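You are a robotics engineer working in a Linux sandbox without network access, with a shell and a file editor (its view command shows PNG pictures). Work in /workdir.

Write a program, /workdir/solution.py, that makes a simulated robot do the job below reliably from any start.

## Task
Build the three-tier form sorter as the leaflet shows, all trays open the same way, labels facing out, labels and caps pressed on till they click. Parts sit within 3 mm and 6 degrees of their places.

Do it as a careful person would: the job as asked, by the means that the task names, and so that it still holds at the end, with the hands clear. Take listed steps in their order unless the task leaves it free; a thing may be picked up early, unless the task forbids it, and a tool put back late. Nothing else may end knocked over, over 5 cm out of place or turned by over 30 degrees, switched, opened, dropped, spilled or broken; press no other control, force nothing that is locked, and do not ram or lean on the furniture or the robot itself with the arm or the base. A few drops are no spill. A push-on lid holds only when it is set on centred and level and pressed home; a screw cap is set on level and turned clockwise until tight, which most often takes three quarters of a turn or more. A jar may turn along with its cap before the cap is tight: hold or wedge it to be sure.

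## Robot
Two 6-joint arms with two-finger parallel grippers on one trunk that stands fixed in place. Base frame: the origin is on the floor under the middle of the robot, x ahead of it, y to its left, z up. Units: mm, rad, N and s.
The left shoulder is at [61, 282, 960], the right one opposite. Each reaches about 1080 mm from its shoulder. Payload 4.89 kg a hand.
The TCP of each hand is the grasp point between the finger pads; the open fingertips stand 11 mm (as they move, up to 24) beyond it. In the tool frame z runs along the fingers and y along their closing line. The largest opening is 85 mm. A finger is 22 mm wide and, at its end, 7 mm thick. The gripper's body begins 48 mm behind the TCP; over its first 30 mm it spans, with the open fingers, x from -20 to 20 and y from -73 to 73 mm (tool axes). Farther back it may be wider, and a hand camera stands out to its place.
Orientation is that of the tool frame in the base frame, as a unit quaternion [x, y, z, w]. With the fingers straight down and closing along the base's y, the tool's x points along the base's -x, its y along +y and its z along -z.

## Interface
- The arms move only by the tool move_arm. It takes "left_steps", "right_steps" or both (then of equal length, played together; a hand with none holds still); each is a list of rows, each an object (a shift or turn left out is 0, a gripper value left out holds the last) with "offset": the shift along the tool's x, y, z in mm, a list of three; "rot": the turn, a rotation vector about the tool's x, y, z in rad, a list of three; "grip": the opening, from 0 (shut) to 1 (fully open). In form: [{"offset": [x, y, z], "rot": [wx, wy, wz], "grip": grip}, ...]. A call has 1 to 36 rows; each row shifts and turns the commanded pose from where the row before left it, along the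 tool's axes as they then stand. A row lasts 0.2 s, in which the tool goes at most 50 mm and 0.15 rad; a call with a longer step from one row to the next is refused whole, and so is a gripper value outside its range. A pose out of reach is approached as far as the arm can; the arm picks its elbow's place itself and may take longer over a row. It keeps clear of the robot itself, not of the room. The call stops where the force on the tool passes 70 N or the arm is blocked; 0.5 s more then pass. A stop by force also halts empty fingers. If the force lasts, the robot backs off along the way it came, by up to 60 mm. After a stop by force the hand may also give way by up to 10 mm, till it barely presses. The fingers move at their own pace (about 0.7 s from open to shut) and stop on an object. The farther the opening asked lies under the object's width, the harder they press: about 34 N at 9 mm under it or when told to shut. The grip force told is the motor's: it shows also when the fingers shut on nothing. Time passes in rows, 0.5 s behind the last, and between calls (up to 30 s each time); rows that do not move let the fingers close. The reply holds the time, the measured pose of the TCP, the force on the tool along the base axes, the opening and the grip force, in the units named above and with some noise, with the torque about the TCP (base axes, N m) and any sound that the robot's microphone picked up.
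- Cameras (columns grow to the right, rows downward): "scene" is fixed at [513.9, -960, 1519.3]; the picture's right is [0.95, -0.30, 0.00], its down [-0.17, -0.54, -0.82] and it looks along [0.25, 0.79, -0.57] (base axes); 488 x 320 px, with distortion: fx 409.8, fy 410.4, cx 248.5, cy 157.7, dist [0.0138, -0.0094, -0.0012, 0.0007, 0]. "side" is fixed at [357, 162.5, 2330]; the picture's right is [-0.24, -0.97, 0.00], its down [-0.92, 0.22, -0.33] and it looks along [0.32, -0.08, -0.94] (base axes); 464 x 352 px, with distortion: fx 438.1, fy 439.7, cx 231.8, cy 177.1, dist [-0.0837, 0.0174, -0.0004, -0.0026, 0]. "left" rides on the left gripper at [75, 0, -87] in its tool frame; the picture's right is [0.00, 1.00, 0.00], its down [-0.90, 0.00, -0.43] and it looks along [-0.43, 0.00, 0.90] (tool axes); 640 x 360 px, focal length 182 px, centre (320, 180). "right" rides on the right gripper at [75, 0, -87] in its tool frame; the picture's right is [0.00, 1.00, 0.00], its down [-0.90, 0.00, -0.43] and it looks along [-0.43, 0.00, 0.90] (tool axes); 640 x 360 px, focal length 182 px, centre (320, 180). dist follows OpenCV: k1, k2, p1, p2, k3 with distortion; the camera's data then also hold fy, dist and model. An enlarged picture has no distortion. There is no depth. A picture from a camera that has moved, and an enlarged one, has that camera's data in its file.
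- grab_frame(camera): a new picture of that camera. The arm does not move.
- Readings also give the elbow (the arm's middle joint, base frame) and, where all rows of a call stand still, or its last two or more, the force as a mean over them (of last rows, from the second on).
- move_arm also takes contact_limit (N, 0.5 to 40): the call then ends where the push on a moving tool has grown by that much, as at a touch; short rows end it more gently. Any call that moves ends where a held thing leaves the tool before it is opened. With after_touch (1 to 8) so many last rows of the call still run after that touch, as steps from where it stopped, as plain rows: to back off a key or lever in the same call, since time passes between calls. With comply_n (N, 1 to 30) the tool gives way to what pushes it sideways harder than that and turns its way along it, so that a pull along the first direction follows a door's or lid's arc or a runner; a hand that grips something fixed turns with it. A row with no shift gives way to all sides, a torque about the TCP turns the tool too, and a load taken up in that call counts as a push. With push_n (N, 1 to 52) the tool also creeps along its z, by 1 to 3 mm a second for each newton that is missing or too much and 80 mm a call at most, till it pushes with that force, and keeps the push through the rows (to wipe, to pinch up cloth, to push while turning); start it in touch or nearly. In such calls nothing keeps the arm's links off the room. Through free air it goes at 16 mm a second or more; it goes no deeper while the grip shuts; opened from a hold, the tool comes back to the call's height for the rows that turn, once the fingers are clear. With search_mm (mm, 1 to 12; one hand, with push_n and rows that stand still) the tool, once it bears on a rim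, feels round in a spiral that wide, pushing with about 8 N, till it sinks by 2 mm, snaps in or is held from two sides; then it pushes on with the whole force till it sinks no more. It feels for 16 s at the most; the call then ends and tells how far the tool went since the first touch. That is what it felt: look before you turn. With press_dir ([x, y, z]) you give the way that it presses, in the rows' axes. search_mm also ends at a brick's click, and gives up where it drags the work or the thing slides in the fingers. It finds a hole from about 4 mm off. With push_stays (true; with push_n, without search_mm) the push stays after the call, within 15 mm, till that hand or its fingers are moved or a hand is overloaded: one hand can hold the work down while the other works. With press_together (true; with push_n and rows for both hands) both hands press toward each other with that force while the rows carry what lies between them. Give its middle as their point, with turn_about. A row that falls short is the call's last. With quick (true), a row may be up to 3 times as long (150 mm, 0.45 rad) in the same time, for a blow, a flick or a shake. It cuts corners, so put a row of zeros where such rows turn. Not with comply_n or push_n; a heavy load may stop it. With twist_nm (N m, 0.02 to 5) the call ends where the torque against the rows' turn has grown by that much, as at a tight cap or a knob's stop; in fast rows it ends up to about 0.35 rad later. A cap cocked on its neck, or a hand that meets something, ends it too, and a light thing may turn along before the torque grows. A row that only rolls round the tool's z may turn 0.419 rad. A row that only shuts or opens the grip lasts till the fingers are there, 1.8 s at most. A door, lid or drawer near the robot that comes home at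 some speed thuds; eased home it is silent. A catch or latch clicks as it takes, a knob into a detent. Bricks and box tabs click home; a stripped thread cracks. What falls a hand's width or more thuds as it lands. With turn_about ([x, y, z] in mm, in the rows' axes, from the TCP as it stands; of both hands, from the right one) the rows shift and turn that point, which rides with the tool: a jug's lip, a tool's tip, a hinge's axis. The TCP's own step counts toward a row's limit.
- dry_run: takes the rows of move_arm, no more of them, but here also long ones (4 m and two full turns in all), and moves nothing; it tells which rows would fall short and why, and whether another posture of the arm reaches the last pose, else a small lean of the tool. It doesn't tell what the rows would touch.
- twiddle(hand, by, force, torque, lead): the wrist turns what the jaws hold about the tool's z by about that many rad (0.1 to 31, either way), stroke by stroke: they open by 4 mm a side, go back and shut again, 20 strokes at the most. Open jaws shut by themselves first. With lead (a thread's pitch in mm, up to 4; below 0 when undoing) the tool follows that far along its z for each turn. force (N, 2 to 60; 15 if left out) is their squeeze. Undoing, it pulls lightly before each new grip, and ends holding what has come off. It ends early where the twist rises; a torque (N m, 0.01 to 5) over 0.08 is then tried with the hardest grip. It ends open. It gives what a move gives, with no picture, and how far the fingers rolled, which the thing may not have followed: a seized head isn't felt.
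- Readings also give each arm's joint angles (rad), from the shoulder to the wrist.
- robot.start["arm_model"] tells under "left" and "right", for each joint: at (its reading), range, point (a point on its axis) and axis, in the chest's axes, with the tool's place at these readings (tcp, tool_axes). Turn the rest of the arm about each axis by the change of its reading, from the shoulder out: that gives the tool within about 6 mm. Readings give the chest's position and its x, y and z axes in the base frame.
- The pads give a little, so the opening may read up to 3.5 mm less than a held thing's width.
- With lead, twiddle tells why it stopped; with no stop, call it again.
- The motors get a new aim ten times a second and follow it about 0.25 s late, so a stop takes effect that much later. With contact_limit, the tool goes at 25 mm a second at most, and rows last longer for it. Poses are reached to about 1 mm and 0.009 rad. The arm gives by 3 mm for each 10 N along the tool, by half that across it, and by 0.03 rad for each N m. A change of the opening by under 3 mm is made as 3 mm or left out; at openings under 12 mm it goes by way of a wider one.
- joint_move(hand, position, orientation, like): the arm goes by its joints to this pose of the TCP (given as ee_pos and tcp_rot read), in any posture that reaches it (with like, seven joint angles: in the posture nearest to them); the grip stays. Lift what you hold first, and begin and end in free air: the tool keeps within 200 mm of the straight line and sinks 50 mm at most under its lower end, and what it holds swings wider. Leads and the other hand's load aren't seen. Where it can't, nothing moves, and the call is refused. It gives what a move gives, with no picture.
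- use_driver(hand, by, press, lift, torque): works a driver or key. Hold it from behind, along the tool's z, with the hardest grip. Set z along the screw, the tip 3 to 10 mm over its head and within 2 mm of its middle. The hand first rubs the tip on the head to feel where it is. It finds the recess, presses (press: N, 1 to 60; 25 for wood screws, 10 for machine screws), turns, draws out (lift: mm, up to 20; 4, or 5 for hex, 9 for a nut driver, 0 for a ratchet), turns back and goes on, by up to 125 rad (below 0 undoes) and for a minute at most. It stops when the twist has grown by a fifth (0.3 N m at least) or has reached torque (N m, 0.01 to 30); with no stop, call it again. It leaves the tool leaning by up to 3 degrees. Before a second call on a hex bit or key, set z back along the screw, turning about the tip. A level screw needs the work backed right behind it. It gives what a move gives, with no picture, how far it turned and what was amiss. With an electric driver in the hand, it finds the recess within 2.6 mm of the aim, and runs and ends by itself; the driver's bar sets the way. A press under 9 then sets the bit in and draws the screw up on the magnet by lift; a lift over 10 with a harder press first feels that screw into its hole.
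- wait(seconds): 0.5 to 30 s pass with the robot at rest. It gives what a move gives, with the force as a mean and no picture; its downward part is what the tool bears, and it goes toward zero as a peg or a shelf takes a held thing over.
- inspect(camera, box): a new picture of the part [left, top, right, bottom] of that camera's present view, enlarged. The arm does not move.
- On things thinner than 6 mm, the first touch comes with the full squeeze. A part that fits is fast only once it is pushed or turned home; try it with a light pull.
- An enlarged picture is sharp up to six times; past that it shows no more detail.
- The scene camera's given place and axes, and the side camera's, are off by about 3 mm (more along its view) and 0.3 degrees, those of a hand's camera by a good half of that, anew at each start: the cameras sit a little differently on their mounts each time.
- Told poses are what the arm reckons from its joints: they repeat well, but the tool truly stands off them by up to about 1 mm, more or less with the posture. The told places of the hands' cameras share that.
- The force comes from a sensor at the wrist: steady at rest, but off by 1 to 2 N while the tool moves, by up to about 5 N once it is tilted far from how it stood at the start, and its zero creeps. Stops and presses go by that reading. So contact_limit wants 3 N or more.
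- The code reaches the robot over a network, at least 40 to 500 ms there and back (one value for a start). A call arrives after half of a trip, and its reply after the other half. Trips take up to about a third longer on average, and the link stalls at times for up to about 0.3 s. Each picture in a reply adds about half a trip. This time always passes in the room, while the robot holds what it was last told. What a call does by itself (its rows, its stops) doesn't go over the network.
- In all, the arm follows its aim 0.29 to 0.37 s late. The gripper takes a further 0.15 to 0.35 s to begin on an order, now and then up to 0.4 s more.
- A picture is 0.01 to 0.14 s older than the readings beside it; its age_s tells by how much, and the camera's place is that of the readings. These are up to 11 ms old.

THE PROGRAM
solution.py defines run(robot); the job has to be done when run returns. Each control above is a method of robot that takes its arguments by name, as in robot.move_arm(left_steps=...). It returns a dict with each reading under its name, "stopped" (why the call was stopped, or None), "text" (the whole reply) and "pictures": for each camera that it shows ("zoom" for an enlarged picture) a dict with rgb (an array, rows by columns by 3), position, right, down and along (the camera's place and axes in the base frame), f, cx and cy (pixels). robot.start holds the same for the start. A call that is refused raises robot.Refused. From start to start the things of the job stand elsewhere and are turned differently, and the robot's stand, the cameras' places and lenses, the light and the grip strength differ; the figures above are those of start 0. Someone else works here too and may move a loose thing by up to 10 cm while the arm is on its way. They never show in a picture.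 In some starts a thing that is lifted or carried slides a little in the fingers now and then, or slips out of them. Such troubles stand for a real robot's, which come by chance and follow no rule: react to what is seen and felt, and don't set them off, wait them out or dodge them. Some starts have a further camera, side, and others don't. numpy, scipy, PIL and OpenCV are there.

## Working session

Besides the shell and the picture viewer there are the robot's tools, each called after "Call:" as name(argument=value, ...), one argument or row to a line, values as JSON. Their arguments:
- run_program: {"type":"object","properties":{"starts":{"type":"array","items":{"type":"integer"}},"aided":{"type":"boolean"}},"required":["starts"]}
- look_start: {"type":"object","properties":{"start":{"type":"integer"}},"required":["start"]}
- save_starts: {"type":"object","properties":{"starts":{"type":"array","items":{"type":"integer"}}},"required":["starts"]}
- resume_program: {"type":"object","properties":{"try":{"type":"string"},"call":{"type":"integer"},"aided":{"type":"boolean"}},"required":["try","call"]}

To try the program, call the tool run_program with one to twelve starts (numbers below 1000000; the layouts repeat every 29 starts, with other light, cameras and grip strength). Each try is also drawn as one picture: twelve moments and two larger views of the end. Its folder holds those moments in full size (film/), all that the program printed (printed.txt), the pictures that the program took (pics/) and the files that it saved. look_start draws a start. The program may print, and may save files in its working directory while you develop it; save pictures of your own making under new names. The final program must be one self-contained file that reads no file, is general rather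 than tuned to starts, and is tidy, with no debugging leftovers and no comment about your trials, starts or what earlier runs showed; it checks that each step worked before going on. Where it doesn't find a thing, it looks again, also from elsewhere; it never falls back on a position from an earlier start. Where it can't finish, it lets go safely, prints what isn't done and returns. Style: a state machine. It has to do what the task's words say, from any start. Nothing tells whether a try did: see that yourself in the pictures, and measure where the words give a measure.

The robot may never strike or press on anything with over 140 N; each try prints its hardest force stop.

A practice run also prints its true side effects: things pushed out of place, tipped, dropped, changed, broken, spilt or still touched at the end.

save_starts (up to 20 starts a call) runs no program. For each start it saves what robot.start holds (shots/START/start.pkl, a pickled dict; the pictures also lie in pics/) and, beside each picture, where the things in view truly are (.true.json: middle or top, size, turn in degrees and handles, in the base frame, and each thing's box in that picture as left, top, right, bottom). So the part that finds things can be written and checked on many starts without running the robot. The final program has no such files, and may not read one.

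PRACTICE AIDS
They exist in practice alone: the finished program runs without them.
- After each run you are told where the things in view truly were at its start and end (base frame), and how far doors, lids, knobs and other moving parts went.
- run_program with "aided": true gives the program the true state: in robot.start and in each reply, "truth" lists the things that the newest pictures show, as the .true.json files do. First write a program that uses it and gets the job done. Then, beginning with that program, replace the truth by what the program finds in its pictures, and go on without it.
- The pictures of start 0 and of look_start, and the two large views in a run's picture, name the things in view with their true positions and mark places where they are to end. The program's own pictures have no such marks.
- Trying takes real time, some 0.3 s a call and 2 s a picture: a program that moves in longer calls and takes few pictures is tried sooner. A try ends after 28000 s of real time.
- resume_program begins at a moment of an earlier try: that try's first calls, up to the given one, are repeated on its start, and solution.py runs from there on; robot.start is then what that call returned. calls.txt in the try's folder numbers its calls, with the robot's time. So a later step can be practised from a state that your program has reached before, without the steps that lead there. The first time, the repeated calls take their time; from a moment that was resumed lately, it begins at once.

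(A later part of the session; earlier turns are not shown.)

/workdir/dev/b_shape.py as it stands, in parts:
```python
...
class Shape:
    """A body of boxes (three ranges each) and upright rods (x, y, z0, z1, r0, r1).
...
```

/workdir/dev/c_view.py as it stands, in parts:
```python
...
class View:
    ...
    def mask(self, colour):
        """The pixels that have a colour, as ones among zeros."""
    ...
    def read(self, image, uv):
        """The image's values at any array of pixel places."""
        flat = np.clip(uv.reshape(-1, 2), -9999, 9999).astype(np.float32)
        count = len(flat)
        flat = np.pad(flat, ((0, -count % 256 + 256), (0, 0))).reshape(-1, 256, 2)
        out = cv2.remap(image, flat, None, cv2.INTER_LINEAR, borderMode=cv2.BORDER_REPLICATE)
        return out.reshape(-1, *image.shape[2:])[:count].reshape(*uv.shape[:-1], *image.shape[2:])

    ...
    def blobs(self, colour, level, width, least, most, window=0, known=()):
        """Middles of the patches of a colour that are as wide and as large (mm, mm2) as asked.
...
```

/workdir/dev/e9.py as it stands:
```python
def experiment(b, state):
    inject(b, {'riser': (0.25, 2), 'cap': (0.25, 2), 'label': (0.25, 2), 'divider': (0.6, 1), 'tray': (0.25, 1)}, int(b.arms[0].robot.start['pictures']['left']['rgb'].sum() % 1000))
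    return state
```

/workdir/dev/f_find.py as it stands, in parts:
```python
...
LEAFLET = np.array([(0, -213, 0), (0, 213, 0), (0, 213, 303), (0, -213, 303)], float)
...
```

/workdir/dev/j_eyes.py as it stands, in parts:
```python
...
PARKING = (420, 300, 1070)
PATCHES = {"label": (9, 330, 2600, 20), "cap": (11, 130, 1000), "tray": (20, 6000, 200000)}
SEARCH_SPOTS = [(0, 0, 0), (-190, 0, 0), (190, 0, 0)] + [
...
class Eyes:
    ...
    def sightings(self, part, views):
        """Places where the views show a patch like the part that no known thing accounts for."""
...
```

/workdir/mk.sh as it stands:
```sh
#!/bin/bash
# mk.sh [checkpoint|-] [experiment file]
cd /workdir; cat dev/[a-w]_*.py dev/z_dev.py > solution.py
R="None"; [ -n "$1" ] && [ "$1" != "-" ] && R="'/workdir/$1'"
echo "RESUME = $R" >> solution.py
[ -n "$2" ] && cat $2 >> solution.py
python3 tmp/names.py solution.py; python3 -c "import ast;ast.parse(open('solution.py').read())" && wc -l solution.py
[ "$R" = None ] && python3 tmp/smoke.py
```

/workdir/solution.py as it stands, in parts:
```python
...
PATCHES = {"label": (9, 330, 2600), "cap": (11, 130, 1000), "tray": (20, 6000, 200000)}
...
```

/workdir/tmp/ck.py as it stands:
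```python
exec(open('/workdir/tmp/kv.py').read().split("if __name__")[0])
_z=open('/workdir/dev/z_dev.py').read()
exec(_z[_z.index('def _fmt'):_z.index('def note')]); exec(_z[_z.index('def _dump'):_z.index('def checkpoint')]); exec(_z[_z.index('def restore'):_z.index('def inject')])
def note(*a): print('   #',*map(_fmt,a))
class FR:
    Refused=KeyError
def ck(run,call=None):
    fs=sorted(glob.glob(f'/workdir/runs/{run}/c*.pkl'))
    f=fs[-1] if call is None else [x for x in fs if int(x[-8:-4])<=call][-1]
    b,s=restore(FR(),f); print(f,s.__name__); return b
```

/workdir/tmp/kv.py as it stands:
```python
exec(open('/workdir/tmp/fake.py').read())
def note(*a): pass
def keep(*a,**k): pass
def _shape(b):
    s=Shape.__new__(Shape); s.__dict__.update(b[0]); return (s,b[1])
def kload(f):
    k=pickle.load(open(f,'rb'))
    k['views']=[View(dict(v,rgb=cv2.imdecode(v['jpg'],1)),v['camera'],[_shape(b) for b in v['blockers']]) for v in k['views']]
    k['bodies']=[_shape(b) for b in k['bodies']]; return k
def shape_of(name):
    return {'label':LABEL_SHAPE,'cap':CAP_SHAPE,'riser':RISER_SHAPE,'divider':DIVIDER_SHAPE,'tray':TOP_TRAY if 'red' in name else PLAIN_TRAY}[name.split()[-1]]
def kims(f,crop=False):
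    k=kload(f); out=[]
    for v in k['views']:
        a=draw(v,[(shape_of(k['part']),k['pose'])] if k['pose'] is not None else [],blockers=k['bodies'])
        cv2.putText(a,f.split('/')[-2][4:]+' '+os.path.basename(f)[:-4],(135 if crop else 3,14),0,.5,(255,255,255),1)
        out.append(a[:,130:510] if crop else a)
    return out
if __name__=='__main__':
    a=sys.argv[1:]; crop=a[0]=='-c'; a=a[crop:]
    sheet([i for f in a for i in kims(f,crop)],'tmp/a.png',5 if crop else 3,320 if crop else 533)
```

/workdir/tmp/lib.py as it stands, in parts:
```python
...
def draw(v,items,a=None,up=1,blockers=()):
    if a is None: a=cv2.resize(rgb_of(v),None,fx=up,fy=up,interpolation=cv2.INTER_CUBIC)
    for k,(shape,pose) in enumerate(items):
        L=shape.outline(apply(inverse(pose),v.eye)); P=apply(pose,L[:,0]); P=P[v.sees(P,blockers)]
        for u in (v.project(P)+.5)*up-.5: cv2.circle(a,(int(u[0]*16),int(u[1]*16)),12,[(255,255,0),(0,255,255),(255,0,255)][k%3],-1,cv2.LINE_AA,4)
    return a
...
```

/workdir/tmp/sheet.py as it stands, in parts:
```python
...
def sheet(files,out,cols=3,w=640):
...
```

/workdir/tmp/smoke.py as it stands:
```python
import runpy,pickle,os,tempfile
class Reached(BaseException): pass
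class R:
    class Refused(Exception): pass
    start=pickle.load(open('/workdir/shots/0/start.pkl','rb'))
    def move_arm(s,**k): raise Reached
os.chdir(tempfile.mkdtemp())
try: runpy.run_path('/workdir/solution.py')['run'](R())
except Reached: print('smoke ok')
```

```bash
cd /workdir && cat > tmp/t38.py <<'E'
exec(open('/workdir/tmp/ck.py').read())
b=ck('030_start66',51); ims=[]
for c in (56,60):
    k=kload(f'runs/030_start66/k{c:04d}_search.pkl'); print(k['spot'])
    for v in k['views']:
        a=draw(v,[(Shape(paths=[LEAFLET],pitch=8),b.bench.backdrop[1][1])]); ims.append(a)
        for w in (20,26,32):
            PATCHES['label']=(9,330,2600,w)
            print(w,v.blobs('blue',752,*PATCHES['label']),b.eyes.sightings(b.part,[v]))
        ims.append(np.dstack([v.mask('blue')*255]*3))
sheet(ims,'tmp/a.png',4,400)
E
python3 tmp/t38.py; cat dev/d_parts.py
```

```text
/workdir/runs/030_start66/c0051.pkl search
[929.42 206.59 748.  ]
20 [] []
26 [array([244.66, 120.73])] [(1, array([996.83, 199.65, 748.73]))]
32 [array([244.66, 120.74])] [(1, array([996.83, 199.66, 748.73]))]
20 [array([251.67, 113.39])] [(1, array([994.4 , 198.74, 748.95]))]
26 [array([250.76, 113.85])] [(1, array([995.82, 198.82, 747.91]))]
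32 [array([250.75, 113.86])] [(1, array([995.84, 198.83, 747.92]))]
[928.14 125.24 748.  ]
20 [array([182.4 , 214.19])] [(1, array([996.23, 199.77, 748.06]))]
26 [array([181.78, 214.08])] [(1, array([996.72, 199.96, 748.09]))]
32 [array([181.67, 214.09])] [(1, array([996.8 , 200.01, 748.09]))]
20 [] []
26 [array([193.48, 202.23])] [(1, array([998.61, 200.45, 747.92]))]
32 [array([193.48, 202.23])] [(1, array([998.61, 200.45, 747.92]))]


# ------------------------------------------------------ the parts of the kit

TRAY_HEIGHT, LIP_HEIGHT, TIER = 36.0, 16.0, 76.0
HOLES = [(90.0, 91.0), (90.0, -91.0), (-90.0, 91.0), (-90.0, -91.0)]
GUIDE_X = 70.0
RAIL_RISERS, RAIL_CAPS = (-115.0, -69.0, -23.0, 115.0), (23.0, 69.0)
BOARD_TOP, RAIL_TOP, HOLDER_Y = 8.0, 24.0, 50.0


def tray_shape(guides):
    """Origin under the middle of the floor, x toward the back wall."""
    boxes = [[(-117, 117), (-83, 83), (0, 3)], [(114, 117), (-80, 80), (3, 36)],
             [(-117, -114), (-80, 80), (3, 16)], [(-117, -114), (-15, 15), (16, 26)]]
    for side in (-1, 1):
        boxes.append([(-117, 117), (80 * side, 83 * side), (3, 36)])
        for way in (-1, 1) if guides else ():
            boxes.append([(GUIDE_X + 4.5 * way, GUIDE_X + 6.5 * way), (72 * side, 80 * side), (3, 36)])
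    return Shape(boxes, rods=[(x, y, 0, 36, 9.5, 9.5) for x, y in HOLES],
                 rings=[(x, y, 36, 4.25) for x, y in HOLES], pitch=6)


def rack_shape(side):
    """A packing board with its rail; origin on the table under the middle of the rail."""
    boxes = [[(-140, 140), (-255 * side, 75 * side), (0, BOARD_TOP)],
             [(-130, 130), (-12, 12), (BOARD_TOP, RAIL_TOP)]]
    for way in (-1, 1) if side < 0 else ():
        boxes.append([(-50, 50), (2.6 * way - HOLDER_Y, 8.5 * way - HOLDER_Y), (BOARD_TOP, 20)])
    return Shape(boxes, pitch=8)


PLAIN_TRAY, TOP_TRAY = tray_shape(False), tray_shape(True)
RISER_SHAPE = Shape(rods=[(0, 0, -20, 20, 7, 7), (0, 0, -29, 29, 4, 4), (0, 0, 29, 34, 4, 2),
                          (0, 0, -34, -29, 2, 4)], rings=[(0, 0, 34, 2), (0, 0, -34, 2)], pitch=2)
CAP_SHAPE = Shape(rods=[(0, 0, -7, 3, 9, 9), (0, 0, 3, 7, 9, 6), (0, 0, -12.5, -7, 4, 4),
                        (0, 0, -15, -12.5, 2.5, 4)],
                  rings=[(0, 0, 3, 9), (0, 0, 7, 6), (0, 0, -15, 2.5)], pitch=2)
LABEL_SHAPE = Shape([[(-5.75, 5.75), (-28.75, 28.75), (-9.75, 9.75)]], pitch=2.5)
DIVIDER_SHAPE = Shape([[(-2, 2), (-78.5, 78.5), (-20, 20)]], pitch=4)


# ---------------------------------------------------------------- the hand

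CAMERA_BALL = (81, 0, -107, 24)


def finger_tip(opening):
    """How far the fingertips stand beyond the TCP."""
    return math.sqrt(57.5 ** 2 - (opening / 2 - 5.6) ** 2) - 33.0


def finger_lines(opening):
    """The outline of the two finger plates as the hand's own camera sees it."""
    tip, paths = finger_tip(opening), []
    for side in (-1, 1):
        y, back = side * opening / 2, side * (opening / 2 + 6.5)
        paths += [[(-11, y, tip - 24), (-11, y, tip - 8)], [(-4, y, tip), (4, y, tip)],
                  [(10.15, y + side, tip - 2.2), (10.15, back - side, tip - 2.2)],
                  [(11, back, tip - 15), (11, back, tip - 7)],
                  [(11, y + 2.5 * side, tip - 37.5), (11, back - 0.5 * side, tip - 37.5)]]
    return Shape(paths=paths, pitch=1.0)


@functools.lru_cache(maxsize=None)
def hand_shape(opening):
    """What the hand hides from a camera."""
    tip, half = finger_tip(opening), opening / 2
    boxes = [[(-21, 21), (-43, 43), (-100, -47)]]
    for side in (-1, 1):
        for x, y0, y1, z0, z1 in ((11.3, half + 0.3, half + 7.3, tip - 38, tip + 0.3),
                                  (8, half + 7, half + 15, tip - 45, tip - 5),
                                  (20, half - 1, half + 36, tip - 60, tip - 38),
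                                  (20, half * 0.6 - 1, half + 36, -95, tip - 48)):
            boxes.append([(-x, x), (side * y0, side * y1), (z0, z1)])
    return Shape(boxes, rods=[(0, 0, -290, -100, 42, 42)], pitch=100)


@functools.lru_cache(maxsize=None)
def hand_balls(opening):
    """Balls (x, y, z, r) in the tool frame that fill the gripper, its camera and the last joint."""
    tip, half = finger_tip(opening), opening / 2
    balls = [(0, 0, z, 43) for z in range(-130, -281, -30)]
    balls += [CAMERA_BALL, (58, 0, -121, 17), (-40, 0, -100, 22), (-40, 0, -122, 22)]
    for side in (-1, 1):
        balls += [(x, side * (half + y), tip - 0.5, 0.5)
                  for x in (-10.5, -5, 0, 5, 10.5) for y in (0.5, 6.5)]
        balls += [(x, side * (half + 3.5), tip - z, 3.5)
                  for x in (-7.5, 0, 7.5) for z in (4, 10, 16, 23, 31)]
        balls += [(x, side * (half + 9.5), tip - z, 4.5) for x in (-3.5, 3.5) for z in (12, 20, 29)]
        balls += [(0, side * (half + 14), tip - 38, 10), (0, side * 8, -66, 20), (0, side * 22, -85, 22)]
        for x in (-7, 7):
            balls += [(x, side * (half + 8), tip - 49, 13), (x, side * (half + 21), tip - 52, 13),
                      (x, side * (half / 2 + 29), tip / 2 - 64, 15)]
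    return np.array(balls, float)


@functools.lru_cache(maxsize=None)
def grip_balls(width, spare):
    """The hand as it stands open round a thing, with its fingertips as they shut on it."""
    shut = hand_balls(width)
    return np.vstack([hand_balls(min(width + spare, 85)), shut[shut[:, 3] < 1]])
```

View /workdir/tmp/a.png

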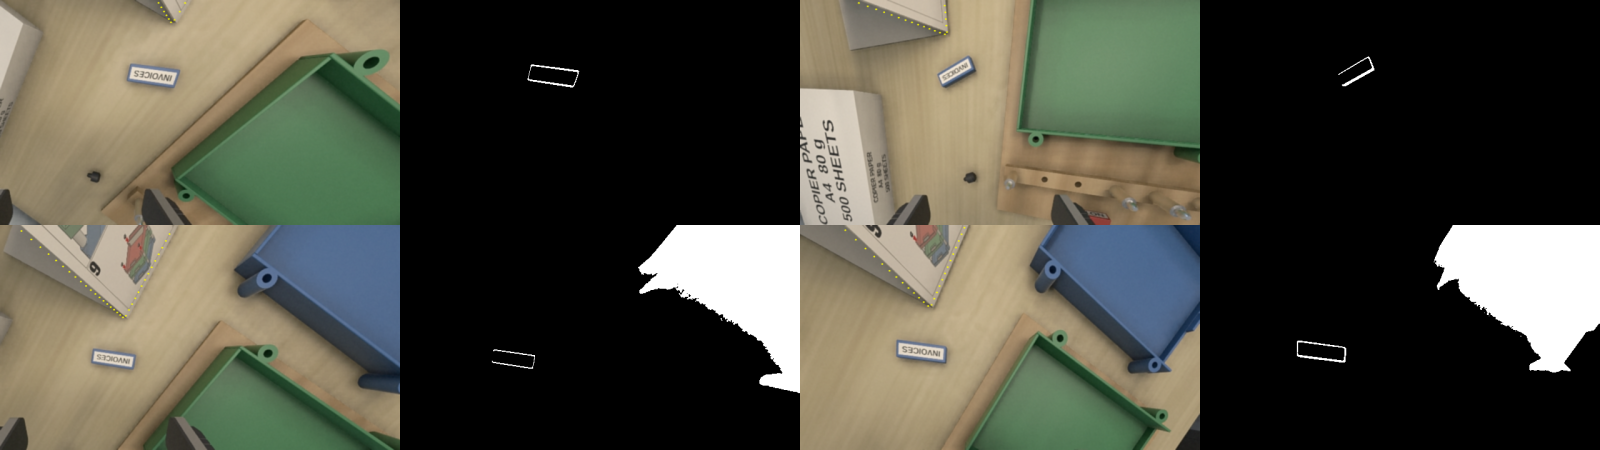

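```bash
cd /workdir && sed -i 's/"label": (9, 330, 2600, 20)/"label": (9, 330, 2600, 26)/' dev/j_eyes.py && cat tmp/t42.py && ./mk.sh - && time python3 tmp/t42.py | tail -40
```

```text
# survey sightings regression
exec(open('/workdir/tmp/ck.py').read())
def note(*a): pass
import re
for d in sorted(glob.glob('runs/02[79]_start*')+glob.glob('runs/030_start*')):
    f=sorted(glob.glob(d+'/k*_survey.pkl'))[-1]; c=int(f[-15:-11]); b,s=restore(FR(),f'{d}/c{c:04d}.pkl'); k=kload(f); o=[]
    old=[p.pose for p in b.bench.labels]
    for p in b.bench.labels: p.lose()
    for p,P in zip(b.bench.labels,old):
        S=b.eyes.sightings(p,k['views']); o.append(' '.join(f"{n}:{'?' if P is None else round(np.linalg.norm(x-P[:3,3]))}" for n,x in S))
    print(d[5:],' | '.join(o))
UNDEFINED run experiment
2683 solution.py
smoke ok
027_start33 4:0 | 7:0 | 4:0
027_start36 3:0 | 7:1 | 5:1
027_start37 3:0 | 4:0 | 6:0
027_start39 1:? | 7:0 | 7:0
027_start41 5:0 | 5:0 | 6:0
027_start42 4:0 | 7:0 | 5:0
027_start43 3:0 | 4:0 | 6:0
027_start45 5:0 | 5:0 | 7:0
027_start46 5:0 | 4:0 | 5:0
027_start47 3:0 | 4:0 | 4:0
027_start52 6:0 | 5:0 | 6:0
027_start67 4:0 | 5:0 | 5:0
029_start36 3:0 | 6:0 | 5:0
029_start43 3:0 | 4:1 | 6:3
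029_start47 3:0 | 4:0 | 4:0
029_start48 4:0 | 5:0 | 7:0
029_start50 5:0 | 5:0 | 6:0
029_start51 4:0 | 7:0 | 6:0
029_start53 3:0 | 7:0 | 6:0
029_start54 3:1 | 4:0 | 6:0
029_start55 4:0 | 5:0 | 6:0
029_start56 3:1 | 6:2 | 7:0
029_start57 5:0 | 6:0 | 5:0
029_start59 5:0 | 5:0 | 6:0
030_start61 4:1 | 5:0 | 6:0
030_start62 4:0 | 7:0 | 4:0
030_start63 6:6 | 4:0 | 4:0
030_start64 2:1 | 6:0 | 6:0
030_start65 2:0 | 6:0 | 5:0
030_start66 3:0 | 4:0 | 6:0
030_start68 3:0 | 6:3 | 7:0
030_start69 6:0 | 6:1 | 6:1
030_start70 5:0 | 5:0 | 6:0
030_start71 7:0 | 7:0 | 5:0
030_start72 3:1 1:841 | 4:0 | 6:0
030_start74 5:0 | 5:1 | 7:0
real	0m33.414s
user	0m31.739s
sys	0m0.898s
```

```bash
cd /workdir && ./mk.sh - dev/e9.py
```

```text
2686 solution.py
smoke ok
```

Call:
run_program(
  starts=[61,62,63,64,65,66,68,69,70,71,72,74],
  aided=true,
)

```text
start 61: the program ran to its end; ended at 3783 s after 1292 calls; force stops 0; side effects: none; picture: runs/031_start61/film.png
truly, at the start (base frame, mm): blue form tray middle [857.0, 70.0, 758.0], turned -94.0 degrees; riser middle [729.0, 453.0, 784.0], turned -90.0 degrees; riser middle [718.0, -311.0, 784.0], turned -93.0 degrees; riser middle [775.0, 452.0, 784.0], turned -90.0 degrees; riser middle [959.0, 452.0, 784.0], turned -90.0 degrees; green form tray middle [843.0, 302.0, 766.0], turned -90.0 degrees; riser middle [764.0, -314.0, 784.0], turned -93.0 degrees; riser middle [821.0, 452.0, 784.0], turned -90.0 degrees; riser middle [947.0, -325.0, 784.0], turned -93.0 degrees; riser middle [810.0, -317.0, 784.0], turned -93.0 degrees; red form tray middle [841.0, -168.0, 766.0], turned -93.0 degrees; divider middle [830.0, -368.0, 768.0], turned -3.0 degrees; blue label clip middle [1060.0, 425.0, 746.0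], turned -20.0 degrees; green label clip middle [760.0, 537.0, 752.0], turned 68.0 degrees; red label clip middle [959.0, 515.0, 754.0], turned -89.0 degrees; corner cap middle [924.0, 491.0, 757.0], turned -146.0 degrees
truly, at the end (base frame, mm): blue form tray middle [854.0, 53.0, 758.0], turned -100.0 degrees; riser middle [959.0, 128.0, 872.0], turned 60.0 degrees; riser middle [782.0, 159.0, 872.0], turned 160.0 degrees; riser middle [782.0, 158.0, 796.0], turned 121.0 degrees; riser middle [928.0, -51.0, 872.0], turned -81.0 degrees; green form tray middle [855.0, 53.0, 834.0], turned -100.0 degrees; riser middle [751.0, -21.0, 796.0], turned -41.0 degrees; riser middle [959.0, 128.0, 796.0], turned -76.0 degrees; riser middle [928.0, -52.0, 796.0], turned -99.0 degrees; riser middle [750.0, -21.0, 872.0], turned 20.0 degrees; red form tray middle [855.0, 54.0, 910.0], turned -100.0 degrees; divider middle [923.0, 42.0, 916.0], turned 80.0 degrees; blue label clip middle [741.0, 73.0, 766.0], turned -100.0 degrees; green label clip middle [742.0, 73.0, 842.0], turned -100.0 degrees; red label clip middle [742.0, 74.0, 918.0], turned -100.0 degrees; corner cap middle [959.0, 128.0, 931.0], turned 99.0 degrees
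 blue label
Setback: the left arm fell short: stopped in row 25 (left hand): the held thing left the tool; the commanded pose is now the measured one
The riser has slipped out of the left hand
Setback: injected drop
The riser has slipped out of the left hand
Setback: the blue tray is not where it was
Setback: the blue tray is not where it was
Setback: the blue tray is not where it was
Setback: the blue tray is not where it was
Setback: the blue tray is not where it was
Setback: the blue tray is not where it was
Setback: injected drop
The riser has slipped out of the left hand
Done: rear left riser on the blue tray
Done: rear right riser on the blue tray
Done: front left riser on the blue tray
Done: front right riser on the blue tray
Done: green tray
Setback: the left arm fell short: stopped in row 4 (left hand): the held thing left the tool; the commanded pose is now the measured one
The green label has slipped out of the left hand
Setback: the left arm fell short: stopped in row 14 (left hand): the held thing left the tool; the commanded pose is now the measured one
The green label has slipped out of the left hand
Done: green label
Done: rear left riser on the green tray
Setback: the riser was not gripped as meant
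Setback: the left arm fell short: stopped in row 4 (left hand): the held thing left the tool; the commanded pose is now the measured one
The riser has slipped out of the left hand
Setback: the riser is not where it was
Done: rear right riser on the green tray
Done: front left riser on the green tray
Done: front right riser on the green tray
Done: red tray
Done: divider
Setback: the left arm fell short: stopped in row 15 (left hand): the held thing left the tool; the commanded pose is now the measured one
The red label has slipped out of the left hand
Done: red label
Done: rear left cap on the red tray
Setback: injected drop
The cap has slipped out of the right hand
Setback: injected drop
The cap has slipped out of the right hand
Done: rear right cap on the red tray
Setback: the cap is not where it was
Setback: the left arm fell short: stopped in row 7 (left hand): the held thing left the tool; the commanded pose is now the measured one
The cap has slipped out of the left hand
Setback: the left arm fell short: stopped in row 4 (left hand): the held thing left the tool; the commanded pose is now the measured one
The cap has slipped out of the left hand
Done: front left cap on the red tray
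Done: front right cap on the red tray
The sorter is built.

start 62: the program ran to its end; ended at 1154 s after 528 calls; force stops 0; side effects: none; picture: runs/031_start62/film.png
truly, at the start (base frame, mm): blue form tray middle [849.0, 73.0, 758.0], turned -89.0 degrees; riser middle [668.0, 447.0, 784.0], turned -85.0 degrees; riser middle [725.0, -317.0, 784.0], turned -85.0 degrees; riser middle [714.0, 451.0, 784.0], turned -85.0 degrees; riser middle [897.0, 467.0, 784.0], turned -85.0 degrees; green form tray middle [795.0, 307.0, 766.0], turned -85.0 degrees; riser middle [771.0, -313.0, 784.0], turned -85.0 degrees; riser middle [760.0, 455.0, 784.0], turned -85.0 degrees; riser middle [954.0, -298.0, 784.0], turned -85.0 degrees; riser middle [817.0, -309.0, 784.0], turned -85.0 degrees; red form tray middle [827.0, -158.0, 766.0], turned -85.0 degrees; divider middle [843.0, -357.0, 768.0], turned 5.0 degrees; blue label clip middle [1072.0, 452.0, 746.0], turned -16.0 degrees; green label clip middle [878.0, 560.0, 750.0], turned -28.0 degrees; red label clip middle [658.0, 535.0, 751.0], turned 55.0 degrees; corner cap middle [806.0, 459.0, 767.0], turned -175.0 degrees
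truly, at the end (base frame, mm): blue form tray middle [845.0, 69.0, 758.0], turned -89.0 degrees; riser middle [668.0, 447.0, 784.0], turned -85.0 degrees; riser middle [725.0, -317.0, 784.0], turned -85.0 degrees; riser middle [886.0, 194.0, 747.0], turned -87.0 degrees; riser middle [733.0, 250.0, 755.0], turned -98.0 degrees; green form tray middle [850.0, 74.0, 834.0], turned -89.0 degrees; riser middle [757.0, -23.0, 796.0], turned -30.0 degrees; riser middle [756.0, 161.0, 797.0], turned 102.0 degrees; riser middle [939.0, -19.0, 797.0], turned -89.0 degrees; riser middle [817.0, -309.0, 784.0], turned -85.0 degrees; red form tray middle [827.0, -158.0, 766.0], turned -85.0 degrees; divider middle [843.0, -357.0, 768.0], turned 5.0 degrees; blue label clip middle [730.0, 67.0, 766.0], turned -89.0 degrees; green label clip middle [736.0, 73.0, 851.0], turned -89.0 degrees; red label clip middle [658.0, 535.0, 751.0], turned 55.0 degrees; corner cap middle [806.0, 459.0, 767.0], turned -175.0 degrees
Setback: the left arm fell short: stopped in row 13 (left hand): the held thing left the tool; the commanded pose is now the measured one
The blue label has slipped out of the left hand
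Done: blue label
Done: rear left riser on the blue tray
Done: rear right riser on the blue tray
Done: front left riser on the blue tray
Done: front right riser on the blue tray
Setback: injected drop
The green tray has slipped out of the left hand
Done: green tray
Done: green label
Setback: injected drop
The riser has slipped out of the left hand
Setback: the riser does not go in
Setback: the riser does not go in
Setback: the riser does not go in
Setback: the riser does not go in
Setback: the riser does not go in
Setback: the riser does not go in
Setback: injected drop
The riser has slipped out of the left hand
Setback: the green tray is not where it was
Setback: the green tray is not where it was
Setback: the green tray is not where it was
Setback: the green tray is not where it was
Setback: the riser does not go in
Not done: rear left riser on the green tray, rear right riser on the green tray, front left riser on the green tray, front right riser on the green tray, red tray, divider, red label, rear left cap on the red tray, rear right cap on the red tray, front left cap on the red tray, front right cap on the red tray

start 63: the program ran to its end; ended at 1537 s after 730 calls; force stops 0; side effects: none; picture: runs/031_start63/film.png
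truly, at the start (base frame, mm): blue form tray middle [787.0, 52.0, 758.0], turned -83.0 degrees; riser middle [644.0, 425.0, 784.0], turned -85.0 degrees; riser middle [713.0, -342.0, 784.0], turned -85.0 degrees; riser middle [690.0, 429.0, 784.0], turned -85.0 degrees; riser middle [874.0, 446.0, 784.0], turned -85.0 degrees; green form tray middle [773.0, 301.0, 766.0], turned -79.0 degrees; riser middle [759.0, -338.0, 784.0], turned -85.0 degrees; riser middle [736.0, 433.0, 784.0], turned -85.0 degrees; riser middle [942.0, -321.0, 784.0], turned -85.0 degrees; riser middle [805.0, -334.0, 784.0], turned -85.0 degrees; red form tray middle [814.0, -182.0, 766.0], turned -85.0 degrees; divider middle [832.0, -381.0, 768.0], turned 5.0 degrees; blue label clip middle [844.0, 493.0, 758.0], turned 5.0 degrees; green label clip middle [624.0, 514.0, 751.0], turned 115.0 degrees; red label clip middle [707.0, 509.0, 754.0], turned 84.0 degrees; corner cap middle [951.0, 292.0, 749.0], turned -131.0 degrees
truly, at the end (base frame, mm): blue form tray middle [785.0, 47.0, 758.0], turned -83.0 degrees; riser middle [685.0, 126.0, 872.0], turned -122.0 degrees; riser middle [708.0, -54.0, 796.0], turned 77.0 degrees; riser middle [684.0, 126.0, 796.0], turned -115.0 degrees; riser middle [863.0, 148.0, 796.0], turned -5.0 degrees; green form tray middle [785.0, 47.0, 834.0], turned -83.0 degrees; riser middle [708.0, -54.0, 872.0], turned 37.0 degrees; riser middle [886.0, -32.0, 796.0], turned -62.0 degrees; riser middle [886.0, -32.0, 872.0], turned 137.0 degrees; red form tray middle [785.0, 47.0, 910.0], turned -83.0 degrees; divider middle [855.0, 56.0, 916.0], turned 97.0 degrees; blue label clip middle [671.0, 33.0, 766.0], turned -82.0 degrees; green label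 clip middle [671.0, 33.0, 842.0], turned -83.0 degrees; red label clip middle [672.0, 32.0, 918.0], turned -83.0 degrees; corner cap middle [708.0, -55.0, 931.0], turned 76.0 degrees; corner cap middle [685.0, 126.0, 931.0], turned 139.0 degrees
Setback: injected drop
The blue label has slipped out of the left hand
Done: blue label
Done: rear left riser on the blue tray
Done: rear right riser on the blue tray
Done: front left riser on the blue tray
Done: front right riser on the blue tray
Setback: injected drop
The green tray has slipped out of the left hand
Done: green tray
Setback: injected drop
The green label has slipped out of the left hand
Done: green label
Done: rear left riser on the green tray
Done: rear right riser on the green tray
Done: front left riser on the green tray
Done: front right riser on the green tray
Done: red tray
Setback: injected drop
The divider has slipped out of the right hand
Setback: the divider does not go in
Done: divider
Done: red label
Setback: the cap was not gripped as meant
Done: rear left cap on the red tray
Setback: injected drop
The cap has slipped out of the right hand
Done: rear right cap on the red tray
Setback: injected drop
The cap has slipped out of the left hand
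Done: front left cap on the red tray
Setback: no way is found to take the front right cap on the red tray
Done: front right cap on the red tray
The sorter is built.

start 64: the program ran to its end; ended at 1546 s after 736 calls; force stops 0; side effects: none; picture: runs/031_start64/film.png
truly, at the start (base frame, mm): blue form tray middle [823.0, -32.0, 758.0], turned -92.0 degrees; riser middle [695.0, 362.0, 784.0], turned -90.0 degrees; riser middle [683.0, -411.0, 784.0], turned -91.0 degrees; riser middle [741.0, 362.0, 784.0], turned -90.0 degrees; riser middle [925.0, 361.0, 784.0], turned -90.0 degrees; green form tray middle [810.0, 211.0, 766.0], turned -90.0 degrees; riser middle [729.0, -411.0, 784.0], turned -91.0 degrees; riser middle [787.0, 362.0, 784.0], turned -90.0 degrees; riser middle [913.0, -415.0, 784.0], turned -91.0 degrees; riser middle [775.0, -412.0, 784.0], turned -91.0 degrees; red form tray middle [801.0, -263.0, 766.0], turned -91.0 degrees; divider middle [798.0, -463.0, 768.0], turned -1.0 degrees; blue label clip middle [1009.0, 271.0, 746.0], turned 42.0 degrees; green label clip middle [900.0, 443.0, 753.0], turned -139.0 degrees; red label clip middle [735.0, 410.0, 754.0], turned -66.0 degrees; corner cap middle [878.0, 393.0, 757.0], turned -115.0 degrees
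truly, at the end (base frame, mm): blue form tray middle [822.0, -33.0, 758.0], turned -93.0 degrees; riser middle [736.0, 61.0, 872.0], turned 107.0 degrees; riser middle [728.0, -120.0, 872.0], turned -12.0 degrees; riser middle [736.0, 62.0, 796.0], turned 106.0 degrees; riser middle [916.0, 54.0, 796.0], turned 147.0 degrees; green form tray middle [822.0, -33.0, 834.0], turned -93.0 degrees; riser middle [728.0, -120.0, 796.0], turned -33.0 degrees; riser middle [916.0, 53.0, 872.0], turned 67.0 degrees; riser middle [908.0, -128.0, 796.0], turned -1.0 degrees; riser middle [908.0, -128.0, 872.0], turned 147.0 degrees; red form tray middle [822.0, -33.0, 910.0], turned -93.0 degrees; divider middle [892.0, -36.0, 916.0], turned -92.0 degrees; blue label clip middle [707.0, -27.0, 766.0], turned -92.0 degrees; green label clip middle [707.0, -28.0, 842.0], turned -92.0 degrees; red label clip middle [707.0, -28.0, 918.0], turned -93.0 degrees; corner cap middle [736.0, 61.0, 931.0], turned 108.0 degrees
Setback: injected drop
The blue label has slipped out of the right hand
Setback: the blue label is not where it was
Done: blue label
Done: rear left riser on the blue tray
Setback: injected drop
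The riser has slipped out of the right hand
Setback: the riser is not where it was
Setback: injected drop
The riser has slipped out of the right hand
Done: rear right riser on the blue tray
Done: front left riser on the blue tray
Done: front right riser on the blue tray
Done: green tray
Setback: injected drop
The green label has slipped out of the left hand
Done: green label
Done: rear left riser on the green tray
Done: rear right riser on the green tray
Done: front left riser on the green tray
Done: front right riser on the green tray
Done: red tray
Setback: injected drop
The divider has slipped out of the right hand
Setback: the divider was not gripped as meant
Done: divider
Done: red label
Done: rear left cap on the red tray
Done: rear right cap on the red tray
Done: front left cap on the red tray
Done: front right cap on the red tray
The sorter is built.

start 65: the program ran to its end; ended at 1614 s after 756 calls; force stops 0; side effects: none; picture: runs/031_start65/film.png
truly, at the start (base frame, mm): blue form tray middle [843.0, -8.0, 758.0], turned -88.0 degrees; riser middle [718.0, 381.0, 784.0], turned -91.0 degrees; riser middle [744.0, -414.0, 784.0], turned -86.0 degrees; riser middle [764.0, 380.0, 784.0], turned -91.0 degrees; riser middle [948.0, 378.0, 784.0], turned -91.0 degrees; green form tray middle [831.0, 229.0, 766.0], turned -91.0 degrees; riser middle [790.0, -411.0, 784.0], turned -86.0 degrees; riser middle [810.0, 380.0, 784.0], turned -91.0 degrees; riser middle [974.0, -400.0, 784.0], turned -86.0 degrees; riser middle [836.0, -408.0, 784.0], turned -86.0 degrees; red form tray middle [850.0, -257.0, 766.0], turned -86.0 degrees; divider middle [862.0, -457.0, 768.0], turned 4.0 degrees; blue label clip middle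 [1084.0, 366.0, 746.0], turned 25.0 degrees; green label clip middle [865.0, 461.0, 751.0], turned 177.0 degrees; red label clip middle [707.0, 426.0, 754.0], turned 25.0 degrees; corner cap middle [1013.0, 347.0, 749.0], turned 38.0 degrees
truly, at the end (base frame, mm): blue form tray middle [844.0, -8.0, 758.0], turned -88.0 degrees; riser middle [752.0, 79.0, 872.0], turned -49.0 degrees; riser middle [757.0, -102.0, 796.0], turned -28.0 degrees; riser middle [751.0, 80.0, 796.0], turned -160.0 degrees; riser middle [931.0, 86.0, 796.0], turned 153.0 degrees; green form tray middle [844.0, -8.0, 834.0], turned -88.0 degrees; riser middle [758.0, -102.0, 872.0], turned -8.0 degrees; riser middle [931.0, 86.0, 872.0], turned 71.0 degrees; riser middle [937.0, -96.0, 796.0], turned -87.0 degrees; riser middle [937.0, -96.0, 872.0], turned 152.0 degrees; red form tray middle [844.0, -9.0, 910.0], turned -88.0 degrees; divider middle [914.0, -6.0, 916.0], turned 92.0 degrees; blue label clip middle [729.0, -12.0, 766.0], turned -88.0 degrees; green label clip middle [729.0, -12.0, 842.0], turned -88.0 degrees; red label clip middle [730.0, -13.0, 918.0], turned -88.0 degrees; corner cap middle [931.0, 86.0, 931.0], turned 113.0 degrees
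Done: blue label
Done: rear left riser on the blue tray
Done: rear right riser on the blue tray
Setback: injected drop
The riser has slipped out of the left hand
Done: front left riser on the blue tray
Setback: injected drop
The riser has slipped out of the right hand
Done: front right riser on the blue tray
Done: green tray
Done: green label
Done: rear left riser on the green tray
Done: rear right riser on the green tray
Done: front left riser on the green tray
Done: front right riser on the green tray
Setback: injected drop
The red tray has slipped out of the right hand
Done: red tray
Setback: injected drop
The divider has slipped out of the right hand
Done: divider
Setback: injected drop
The red label has slipped out of the left hand
Done: red label
Done: rear left cap on the red tray
Done: rear right cap on the red tray
Done: front left cap on the red tray
Setback: injected drop
The cap has slipped out of the left hand
Setback: injected drop
The cap has slipped out of the left hand
Done: front right cap on the red tray
The sorter is built.

start 66: the program ran to its end; ended at 1416 s after 713 calls; force stops 0; side effects: none; picture: runs/031_start66/film.png
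truly, at the start (base frame, mm): blue form tray middle [808.0, -33.0, 758.0], turned -96.0 degrees; riser middle [671.0, 361.0, 784.0], turned -93.0 degrees; riser middle [668.0, -450.0, 784.0], turned -83.0 degrees; riser middle [717.0, 359.0, 784.0], turned -93.0 degrees; riser middle [900.0, 349.0, 784.0], turned -93.0 degrees; green form tray middle [777.0, 205.0, 766.0], turned -93.0 degrees; riser middle [713.0, -444.0, 784.0], turned -83.0 degrees; riser middle [763.0, 356.0, 784.0], turned -93.0 degrees; riser middle [896.0, -422.0, 784.0], turned -83.0 degrees; riser middle [759.0, -439.0, 784.0], turned -83.0 degrees; red form tray middle [764.0, -287.0, 766.0], turned -83.0 degrees; divider middle [788.0, -486.0, 768.0], turned 7.0 degrees; blue label clip middle [1038.0, 262.0, 746.0], turned 97.0 degrees; green label clip middle [674.0, 430.0, 754.0], turned 1.0 degrees; red label clip middle [788.0, 405.0, 758.0], turned -3.0 degrees; corner cap middle [956.0, 231.0, 749.0], turned 94.0 degrees
truly, at the end (base frame, mm): blue form tray middle [808.0, -34.0, 758.0], turned -96.0 degrees; riser middle [711.0, -115.0, 872.0], turned -17.0 degrees; riser middle [728.0, 66.0, 796.0], turned -153.0 degrees; riser middle [907.0, 48.0, 796.0], turned 146.0 degrees; green form tray middle [809.0, -34.0, 834.0], turned -96.0 degrees; riser middle [710.0, -115.0, 796.0], turned 67.0 degrees; riser middle [907.0, 48.0, 872.0], turned 64.0 degrees; riser middle [890.0, -133.0, 796.0], turned -156.0 degrees; riser middle [889.0, -133.0, 872.0], turned -21.0 degrees; red form tray middle [809.0, -34.0, 910.0], turned -96.0 degrees; divider middle [878.0, -41.0, 916.0], turned 84.0 degrees; blue label clip middle [694.0, -22.0, 766.0], turned -96.0 degrees; green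 label clip middle [694.0, -22.0, 842.0], turned -96.0 degrees; red label clip middle [695.0, -22.0, 918.0], turned -96.0 degrees; corner cap middle [729.0, 66.0, 931.0], turned 12.0 degrees; corner cap middle [908.0, 48.0, 931.0], turned -87.0 degrees
Setback: injected drop
The blue label has slipped out of the left hand
Done: blue label
Done: rear left riser on the blue tray
Done: rear right riser on the blue tray
Done: front left riser on the blue tray
Setback: injected drop
The riser has slipped out of the right hand
Done: front right riser on the blue tray
Setback: injected drop
The green tray has slipped out of the left hand
Done: green tray
Done: green label
Done: rear left riser on the green tray
Setback: injected drop
The riser has slipped out of the right hand
Done: rear right riser on the green tray
Done: front left riser on the green tray
Done: front right riser on the green tray
Done: red tray
Setback: injected drop
The divider has slipped out of the right hand
Done: divider
Done: red label
Done: rear left cap on the red tray
Done: rear right cap on the red tray
Setback: the left arm finds no free way
Done: front left cap on the red tray
Setback: injected drop
The cap has slipped out of the left hand
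Done: front right cap on the red tray
The sorter is built.

start 68: the program ran to its end; ended at 1242 s after 652 calls; force stops 0; side effects: none; picture: runs/031_start68/film.png
truly, at the start (base frame, mm): blue form tray middle [832.0, -6.0, 758.0], turned -89.0 degrees; riser middle [723.0, 408.0, 784.0], turned -94.0 degrees; riser middle [701.0, -383.0, 784.0], turned -92.0 degrees; riser middle [769.0, 406.0, 784.0], turned -94.0 degrees; riser middle [952.0, 394.0, 784.0], turned -94.0 degrees; green form tray middle [827.0, 251.0, 766.0], turned -94.0 degrees; riser middle [747.0, -385.0, 784.0], turned -92.0 degrees; riser middle [814.0, 403.0, 784.0], turned -94.0 degrees; riser middle [931.0, -393.0, 784.0], turned -92.0 degrees; riser middle [793.0, -387.0, 784.0], turned -92.0 degrees; red form tray middle [822.0, -238.0, 766.0], turned -92.0 degrees; divider middle [814.0, -438.0, 768.0], turned -2.0 degrees; blue label clip middle [1077.0, 300.0, 746.0], turned -107.0 degrees; green label clip middle [772.0, 466.0, 754.0], turned -34.0 degrees; red label clip middle [879.0, 464.0, 754.0], turned 80.0 degrees; corner cap middle [995.0, 410.0, 749.0], turned -150.0 degrees
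truly, at the end (base frame, mm): blue form tray middle [832.0, -6.0, 758.0], turned -89.0 degrees; riser middle [741.0, 83.0, 796.0], turned -148.0 degrees; riser middle [741.0, 84.0, 872.0], turned 49.0 degrees; riser middle [920.0, 86.0, 872.0], turned 50.0 degrees; riser middle [1177.0, 394.0, 747.0], turned 15.0 degrees; green form tray middle [832.0, -6.0, 834.0], turned -89.0 degrees; riser middle [744.0, -99.0, 796.0], turned -30.0 degrees; riser middle [920.0, 86.0, 796.0], turned 51.0 degrees; riser middle [924.0, -95.0, 796.0], turned -97.0 degrees; riser middle [923.0, -95.0, 872.0], turned 131.0 degrees; red form tray middle [822.0, -238.0, 766.0], turned -92.0 degrees; divider middle [814.0, -438.0, 768.0], turned -2.0 degrees; blue label clip middle [717.0, -8.0, 766.0], turned -89.0 degrees; green label clip middle [717.0, -8.0, 842.0], turned -89.0 degrees; red label clip middle [879.0, 464.0, 754.0], turned 80.0 degrees; corner cap middle [995.0, 410.0, 749.0], turned -150.0 degrees
Done: blue label
Setback: injected drop
The riser has slipped out of the left hand
Done: rear left riser on the blue tray
Setback: injected drop
The riser has slipped out of the right hand
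Done: rear right riser on the blue tray
Done: front left riser on the blue tray
Done: front right riser on the blue tray
Done: green tray
Done: green label
Done: rear left riser on the green tray
Done: rear right riser on the green tray
Done: front left riser on the green tray
Not done: front right riser on the green tray, red tray, divider, red label, rear left cap on the red tray, rear right cap on the red tray, front left cap on the red tray, front right cap on the red tray

start 69: the program ran to its end; ended at 2326 s after 1161 calls; force stops 0; side effects: none; picture: runs/031_start69/film.png
truly, at the start (base frame, mm): blue form tray middle [807.0, 130.0, 758.0], turned -86.0 degrees; riser middle [640.0, 518.0, 784.0], turned -90.0 degrees; riser middle [690.0, -263.0, 784.0], turned -85.0 degrees; riser middle [686.0, 518.0, 784.0], turned -90.0 degrees; riser middle [870.0, 519.0, 784.0], turned -90.0 degrees; green form tray middle [756.0, 368.0, 766.0], turned -90.0 degrees; riser middle [735.0, -260.0, 784.0], turned -85.0 degrees; riser middle [732.0, 518.0, 784.0], turned -90.0 degrees; riser middle [919.0, -244.0, 784.0], turned -85.0 degrees; riser middle [781.0, -256.0, 784.0], turned -85.0 degrees; red form tray middle [791.0, -104.0, 766.0], turned -85.0 degrees; divider middle [808.0, -304.0, 768.0], turned 5.0 degrees; blue label clip middle [869.0, 570.0, 754.0], turned -153.0 degrees; green label clip middle [808.0, 599.0, 753.0], turned 86.0 degrees; red label clip middle [755.0, 568.0, 758.0], turned 0.0 degrees; corner cap middle [968.0, 471.0, 749.0], turned 34.0 degrees
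truly, at the end (base frame, mm): blue form tray middle [806.0, 130.0, 758.0], turned -87.0 degrees; riser middle [711.0, 215.0, 872.0], turned -169.0 degrees; riser middle [722.0, 33.0, 872.0], turned -127.0 degrees; riser middle [891.0, 226.0, 872.0], turned -146.0 degrees; riser middle [890.0, 226.0, 796.0], turned 173.0 degrees; green form tray middle [806.0, 130.0, 834.0], turned -86.0 degrees; riser middle [722.0, 34.0, 796.0], turned -147.0 degrees; riser middle [711.0, 215.0, 796.0], turned -125.0 degrees; riser middle [902.0, 45.0, 796.0], turned -86.0 degrees; riser middle [901.0, 44.0, 872.0], turned -168.0 degrees; red form tray middle [806.0, 129.0, 910.0], turned -86.0 degrees; divider middle [767.0, -289.0, 758.0], turned 4.0 degrees; blue label clip middle [692.0, 123.0, 766.0], turned -86.0 degrees; green label clip middle [692.0, 122.0, 842.0], turned -86.0 degrees; red label clip middle [755.0, 568.0, 758.0], turned 0.0 degrees; corner cap middle [968.0, 471.0, 749.0], turned 34.0 degrees
Setback: injected drop
The blue label has slipped out of the left hand
Setback: injected drop
The blue label has slipped out of the left hand
Setback: the blue label does not go in
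Done: blue label
Done: rear left riser on the blue tray
Done: rear right riser on the blue tray
Done: front left riser on the blue tray
Done: front right riser on the blue tray
Done: green tray
Done: green label
Done: rear left riser on the green tray
Done: rear right riser on the green tray
Setback: injected drop
The riser has slipped out of the left hand
Done: front left riser on the green tray
Done: front right riser on the green tray
Done: red tray
Setback: injected drop
The divider has slipped out of the right hand
Setback: the divider is not where it was
Setback: the divider is not where it was
Setback: the divider is not where it was
Setback: the left arm finds no free way
Setback: the divider is not where it was
Setback: no way is found to take the divider
Setback: the divider was not gripped as meant
Setback: the divider was not gripped as meant
Setback: the divider was not gripped as meant
Setback: the divider was not gripped as meant
Setback: the divider was not gripped as meant
Setback: the divider was not gripped as meant
Not done: divider, red label, rear left cap on the red tray, rear right cap on the red tray, front left cap on the red tray, front right cap on the red tray

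start 70: the program ran to its end; ended at 919 s after 402 calls; force stops 0; side effects: none; picture: runs/031_start70/film.png
truly, at the start (base frame, mm): blue form tray middle [858.0, 0.0, 758.0], turned -94.0 degrees; riser middle [739.0, 398.0, 784.0], turned -95.0 degrees; riser middle [687.0, -374.0, 784.0], turned -91.0 degrees; riser middle [785.0, 394.0, 784.0], turned -95.0 degrees; riser middle [968.0, 377.0, 784.0], turned -95.0 degrees; green form tray middle [840.0, 238.0, 766.0], turned -95.0 degrees; riser middle [733.0, -375.0, 784.0], turned -91.0 degrees; riser middle [830.0, 389.0, 784.0], turned -95.0 degrees; riser middle [917.0, -379.0, 784.0], turned -91.0 degrees; riser middle [779.0, -376.0, 784.0], turned -91.0 degrees; red form tray middle [805.0, -226.0, 766.0], turned -91.0 degrees; divider middle [801.0, -426.0, 768.0], turned -1.0 degrees; blue label clip middle [947.0, 429.0, 758.0], turned -5.0 degrees; green label clip middle [729.0, 454.0, 754.0], turned -42.0 degrees; red label clip middle [858.0, 437.0, 758.0], turned -5.0 degrees; corner cap middle [876.0, 385.0, 767.0], turned 175.0 degrees
truly, at the end (base frame, mm): blue form tray middle [858.0, 0.0, 758.0], turned -93.0 degrees; riser middle [739.0, 398.0, 784.0], turned -95.0 degrees; riser middle [687.0, -374.0, 784.0], turned -91.0 degrees; riser middle [773.0, 96.0, 796.0], turned -150.0 degrees; riser middle [953.0, 86.0, 796.0], turned 168.0 degrees; green form tray middle [857.0, 0.0, 834.0], turned -93.0 degrees; riser middle [733.0, -375.0, 784.0], turned -91.0 degrees; riser middle [830.0, 389.0, 784.0], turned -95.0 degrees; riser middle [942.0, -97.0, 796.0], turned -73.0 degrees; riser middle [762.0, -85.0, 796.0], turned -34.0 degrees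; red form tray middle [805.0, -226.0, 766.0], turned -91.0 degrees; divider middle [801.0, -426.0, 768.0], turned -1.0 degrees; blue label clip middle [743.0, 7.0, 766.0], turned -93.0 degrees; green label clip middle [731.0, -242.0, 758.0], turned -124.0 degrees; red label clip middle [858.0, 437.0, 758.0], turned -5.0 degrees; corner cap middle [876.0, 385.0, 767.0], turned 175.0 degrees
Done: blue label
Done: rear left riser on the blue tray
Done: rear right riser on the blue tray
Setback: injected drop
The riser has slipped out of the left hand
Done: front left riser on the blue tray
Done: front right riser on the blue tray
Done: green tray
Setback: injected drop
The green label has slipped out of the right hand
Setback: injected drop
The green label has slipped out of the right hand
Setback: the green label is not where it was
Setback: the green label is not where it was
Setback: the green label is not where it was
Setback: the green label is not where it was
Setback: the green label is not where it was
Setback: the green label is not where it was
Setback: the green label is not where it was
Setback: the green label is not where it was
Setback: the green label is not where it was
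Not done: green label, rear left riser on the green tray, rear right riser on the green tray, front left riser on the green tray, front right riser on the green tray, red tray, divider, red label, rear left cap on the red tray, rear right cap on the red tray, front left cap on the red tray, front right cap on the red tray

start 71: the program ran to its end; ended at 547 s after 258 calls; force stops 0; side effects: none; picture: runs/031_start71/film.png
truly, at the start (base frame, mm): blue form tray middle [803.0, 27.0, 758.0], turned -93.0 degrees; riser middle [661.0, 406.0, 784.0], turned -87.0 degrees; riser middle [702.0, -363.0, 784.0], turned -89.0 degrees; riser middle [707.0, 408.0, 784.0], turned -87.0 degrees; riser middle [891.0, 416.0, 784.0], turned -87.0 degrees; green form tray middle [782.0, 261.0, 766.0], turned -87.0 degrees; riser middle [748.0, -362.0, 784.0], turned -89.0 degrees; riser middle [753.0, 410.0, 784.0], turned -87.0 degrees; riser middle [932.0, -357.0, 784.0], turned -89.0 degrees; riser middle [794.0, -361.0, 784.0], turned -89.0 degrees; red form tray middle [813.0, -210.0, 766.0], turned -89.0 degrees; divider middle [818.0, -410.0, 768.0], turned 1.0 degrees; blue label clip middle [1008.0, 450.0, 746.0], turned -56.0 degrees; green label clip middle [855.0, 487.0, 754.0], turned 121.0 degrees; red label clip middle [707.0, 494.0, 751.0], turned -158.0 degrees; corner cap middle [793.0, 382.0, 757.0], turned -78.0 degrees
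truly, at the end (base frame, mm): blue form tray middle [810.0, 26.0, 758.0], turned -93.0 degrees; riser middle [661.0, 406.0, 784.0], turned -87.0 degrees; riser middle [702.0, -363.0, 784.0], turned -89.0 degrees; riser middle [707.0, 408.0, 784.0], turned -87.0 degrees; riser middle [891.0, 416.0, 784.0], turned -87.0 degrees; green form tray middle [782.0, 261.0, 766.0], turned -87.0 degrees; riser middle [748.0, -362.0, 784.0], turned -89.0 degrees; riser middle [753.0, 410.0, 784.0], turned -87.0 degrees; riser middle [932.0, -357.0, 784.0], turned -89.0 degrees; riser middle [794.0, -361.0, 784.0], turned -89.0 degrees; red form tray middle [813.0, -210.0, 766.0], turned -89.0 degrees; divider middle [818.0, -410.0, 768.0], turned 1.0 degrees; blue label clip middle [629.0, 66.0, 746.0], turned -88.0 degrees; green label clip middle [855.0, 487.0, 754.0], turned 121.0 degrees; red label clip middle [707.0, 494.0, 751.0], turned -158.0 degrees; corner cap middle [794.0, 381.0, 757.0], turned -74.0 degrees
Setback: the blue label does not go in
Setback: the blue label does not go in
Setback: the blue label does not go in
Setback: the blue label does not go in
Setback: the blue label does not go in
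Setback: the blue label does not go in
Setback: injected drop
The blue label has slipped out of the left hand
Setback: the blue label does not go in
Setback: the blue label does not go in
Setback: the blue label does not go in
Setback: the blue label does not go in
Setback: the blue label does not go in
Setback: the blue label does not go in
Not done: blue label, rear left riser on the blue tray, rear right riser on the blue tray, front left riser on the blue tray, front right riser on the blue tray, green tray, green label, rear left riser on the green tray, rear right riser on the green tray, front left riser on the green tray, front right riser on the green tray, red tray, divider, red label, rear left cap on the red tray, rear right cap on the red tray, front left cap on the red tray, front right cap on the red tray

start 72: the program ran to its end; ended at 2036 s after 889 calls; force stops 0; side effects: none; picture: runs/031_start72/film.png
truly, at the start (base frame, mm): blue form tray middle [818.0, 1.0, 758.0], turned -89.0 degrees; riser middle [673.0, 383.0, 784.0], turned -90.0 degrees; riser middle [681.0, -376.0, 784.0], turned -93.0 degrees; riser middle [719.0, 382.0, 784.0], turned -90.0 degrees; riser middle [903.0, 382.0, 784.0], turned -90.0 degrees; green form tray middle [788.0, 232.0, 766.0], turned -90.0 degrees; riser middle [727.0, -378.0, 784.0], turned -93.0 degrees; riser middle [765.0, 382.0, 784.0], turned -90.0 degrees; riser middle [911.0, -387.0, 784.0], turned -93.0 degrees; riser middle [773.0, -380.0, 784.0], turned -93.0 degrees; red form tray middle [803.0, -232.0, 766.0], turned -93.0 degrees; divider middle [793.0, -431.0, 768.0], turned -3.0 degrees; blue label clip middle [1068.0, 283.0, 746.0], turned -140.0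 degrees; green label clip middle [637.0, 462.0, 751.0], turned 115.0 degrees; red label clip middle [732.0, 437.0, 754.0], turned 24.0 degrees; corner cap middle [956.0, 226.0, 749.0], turned -49.0 degrees
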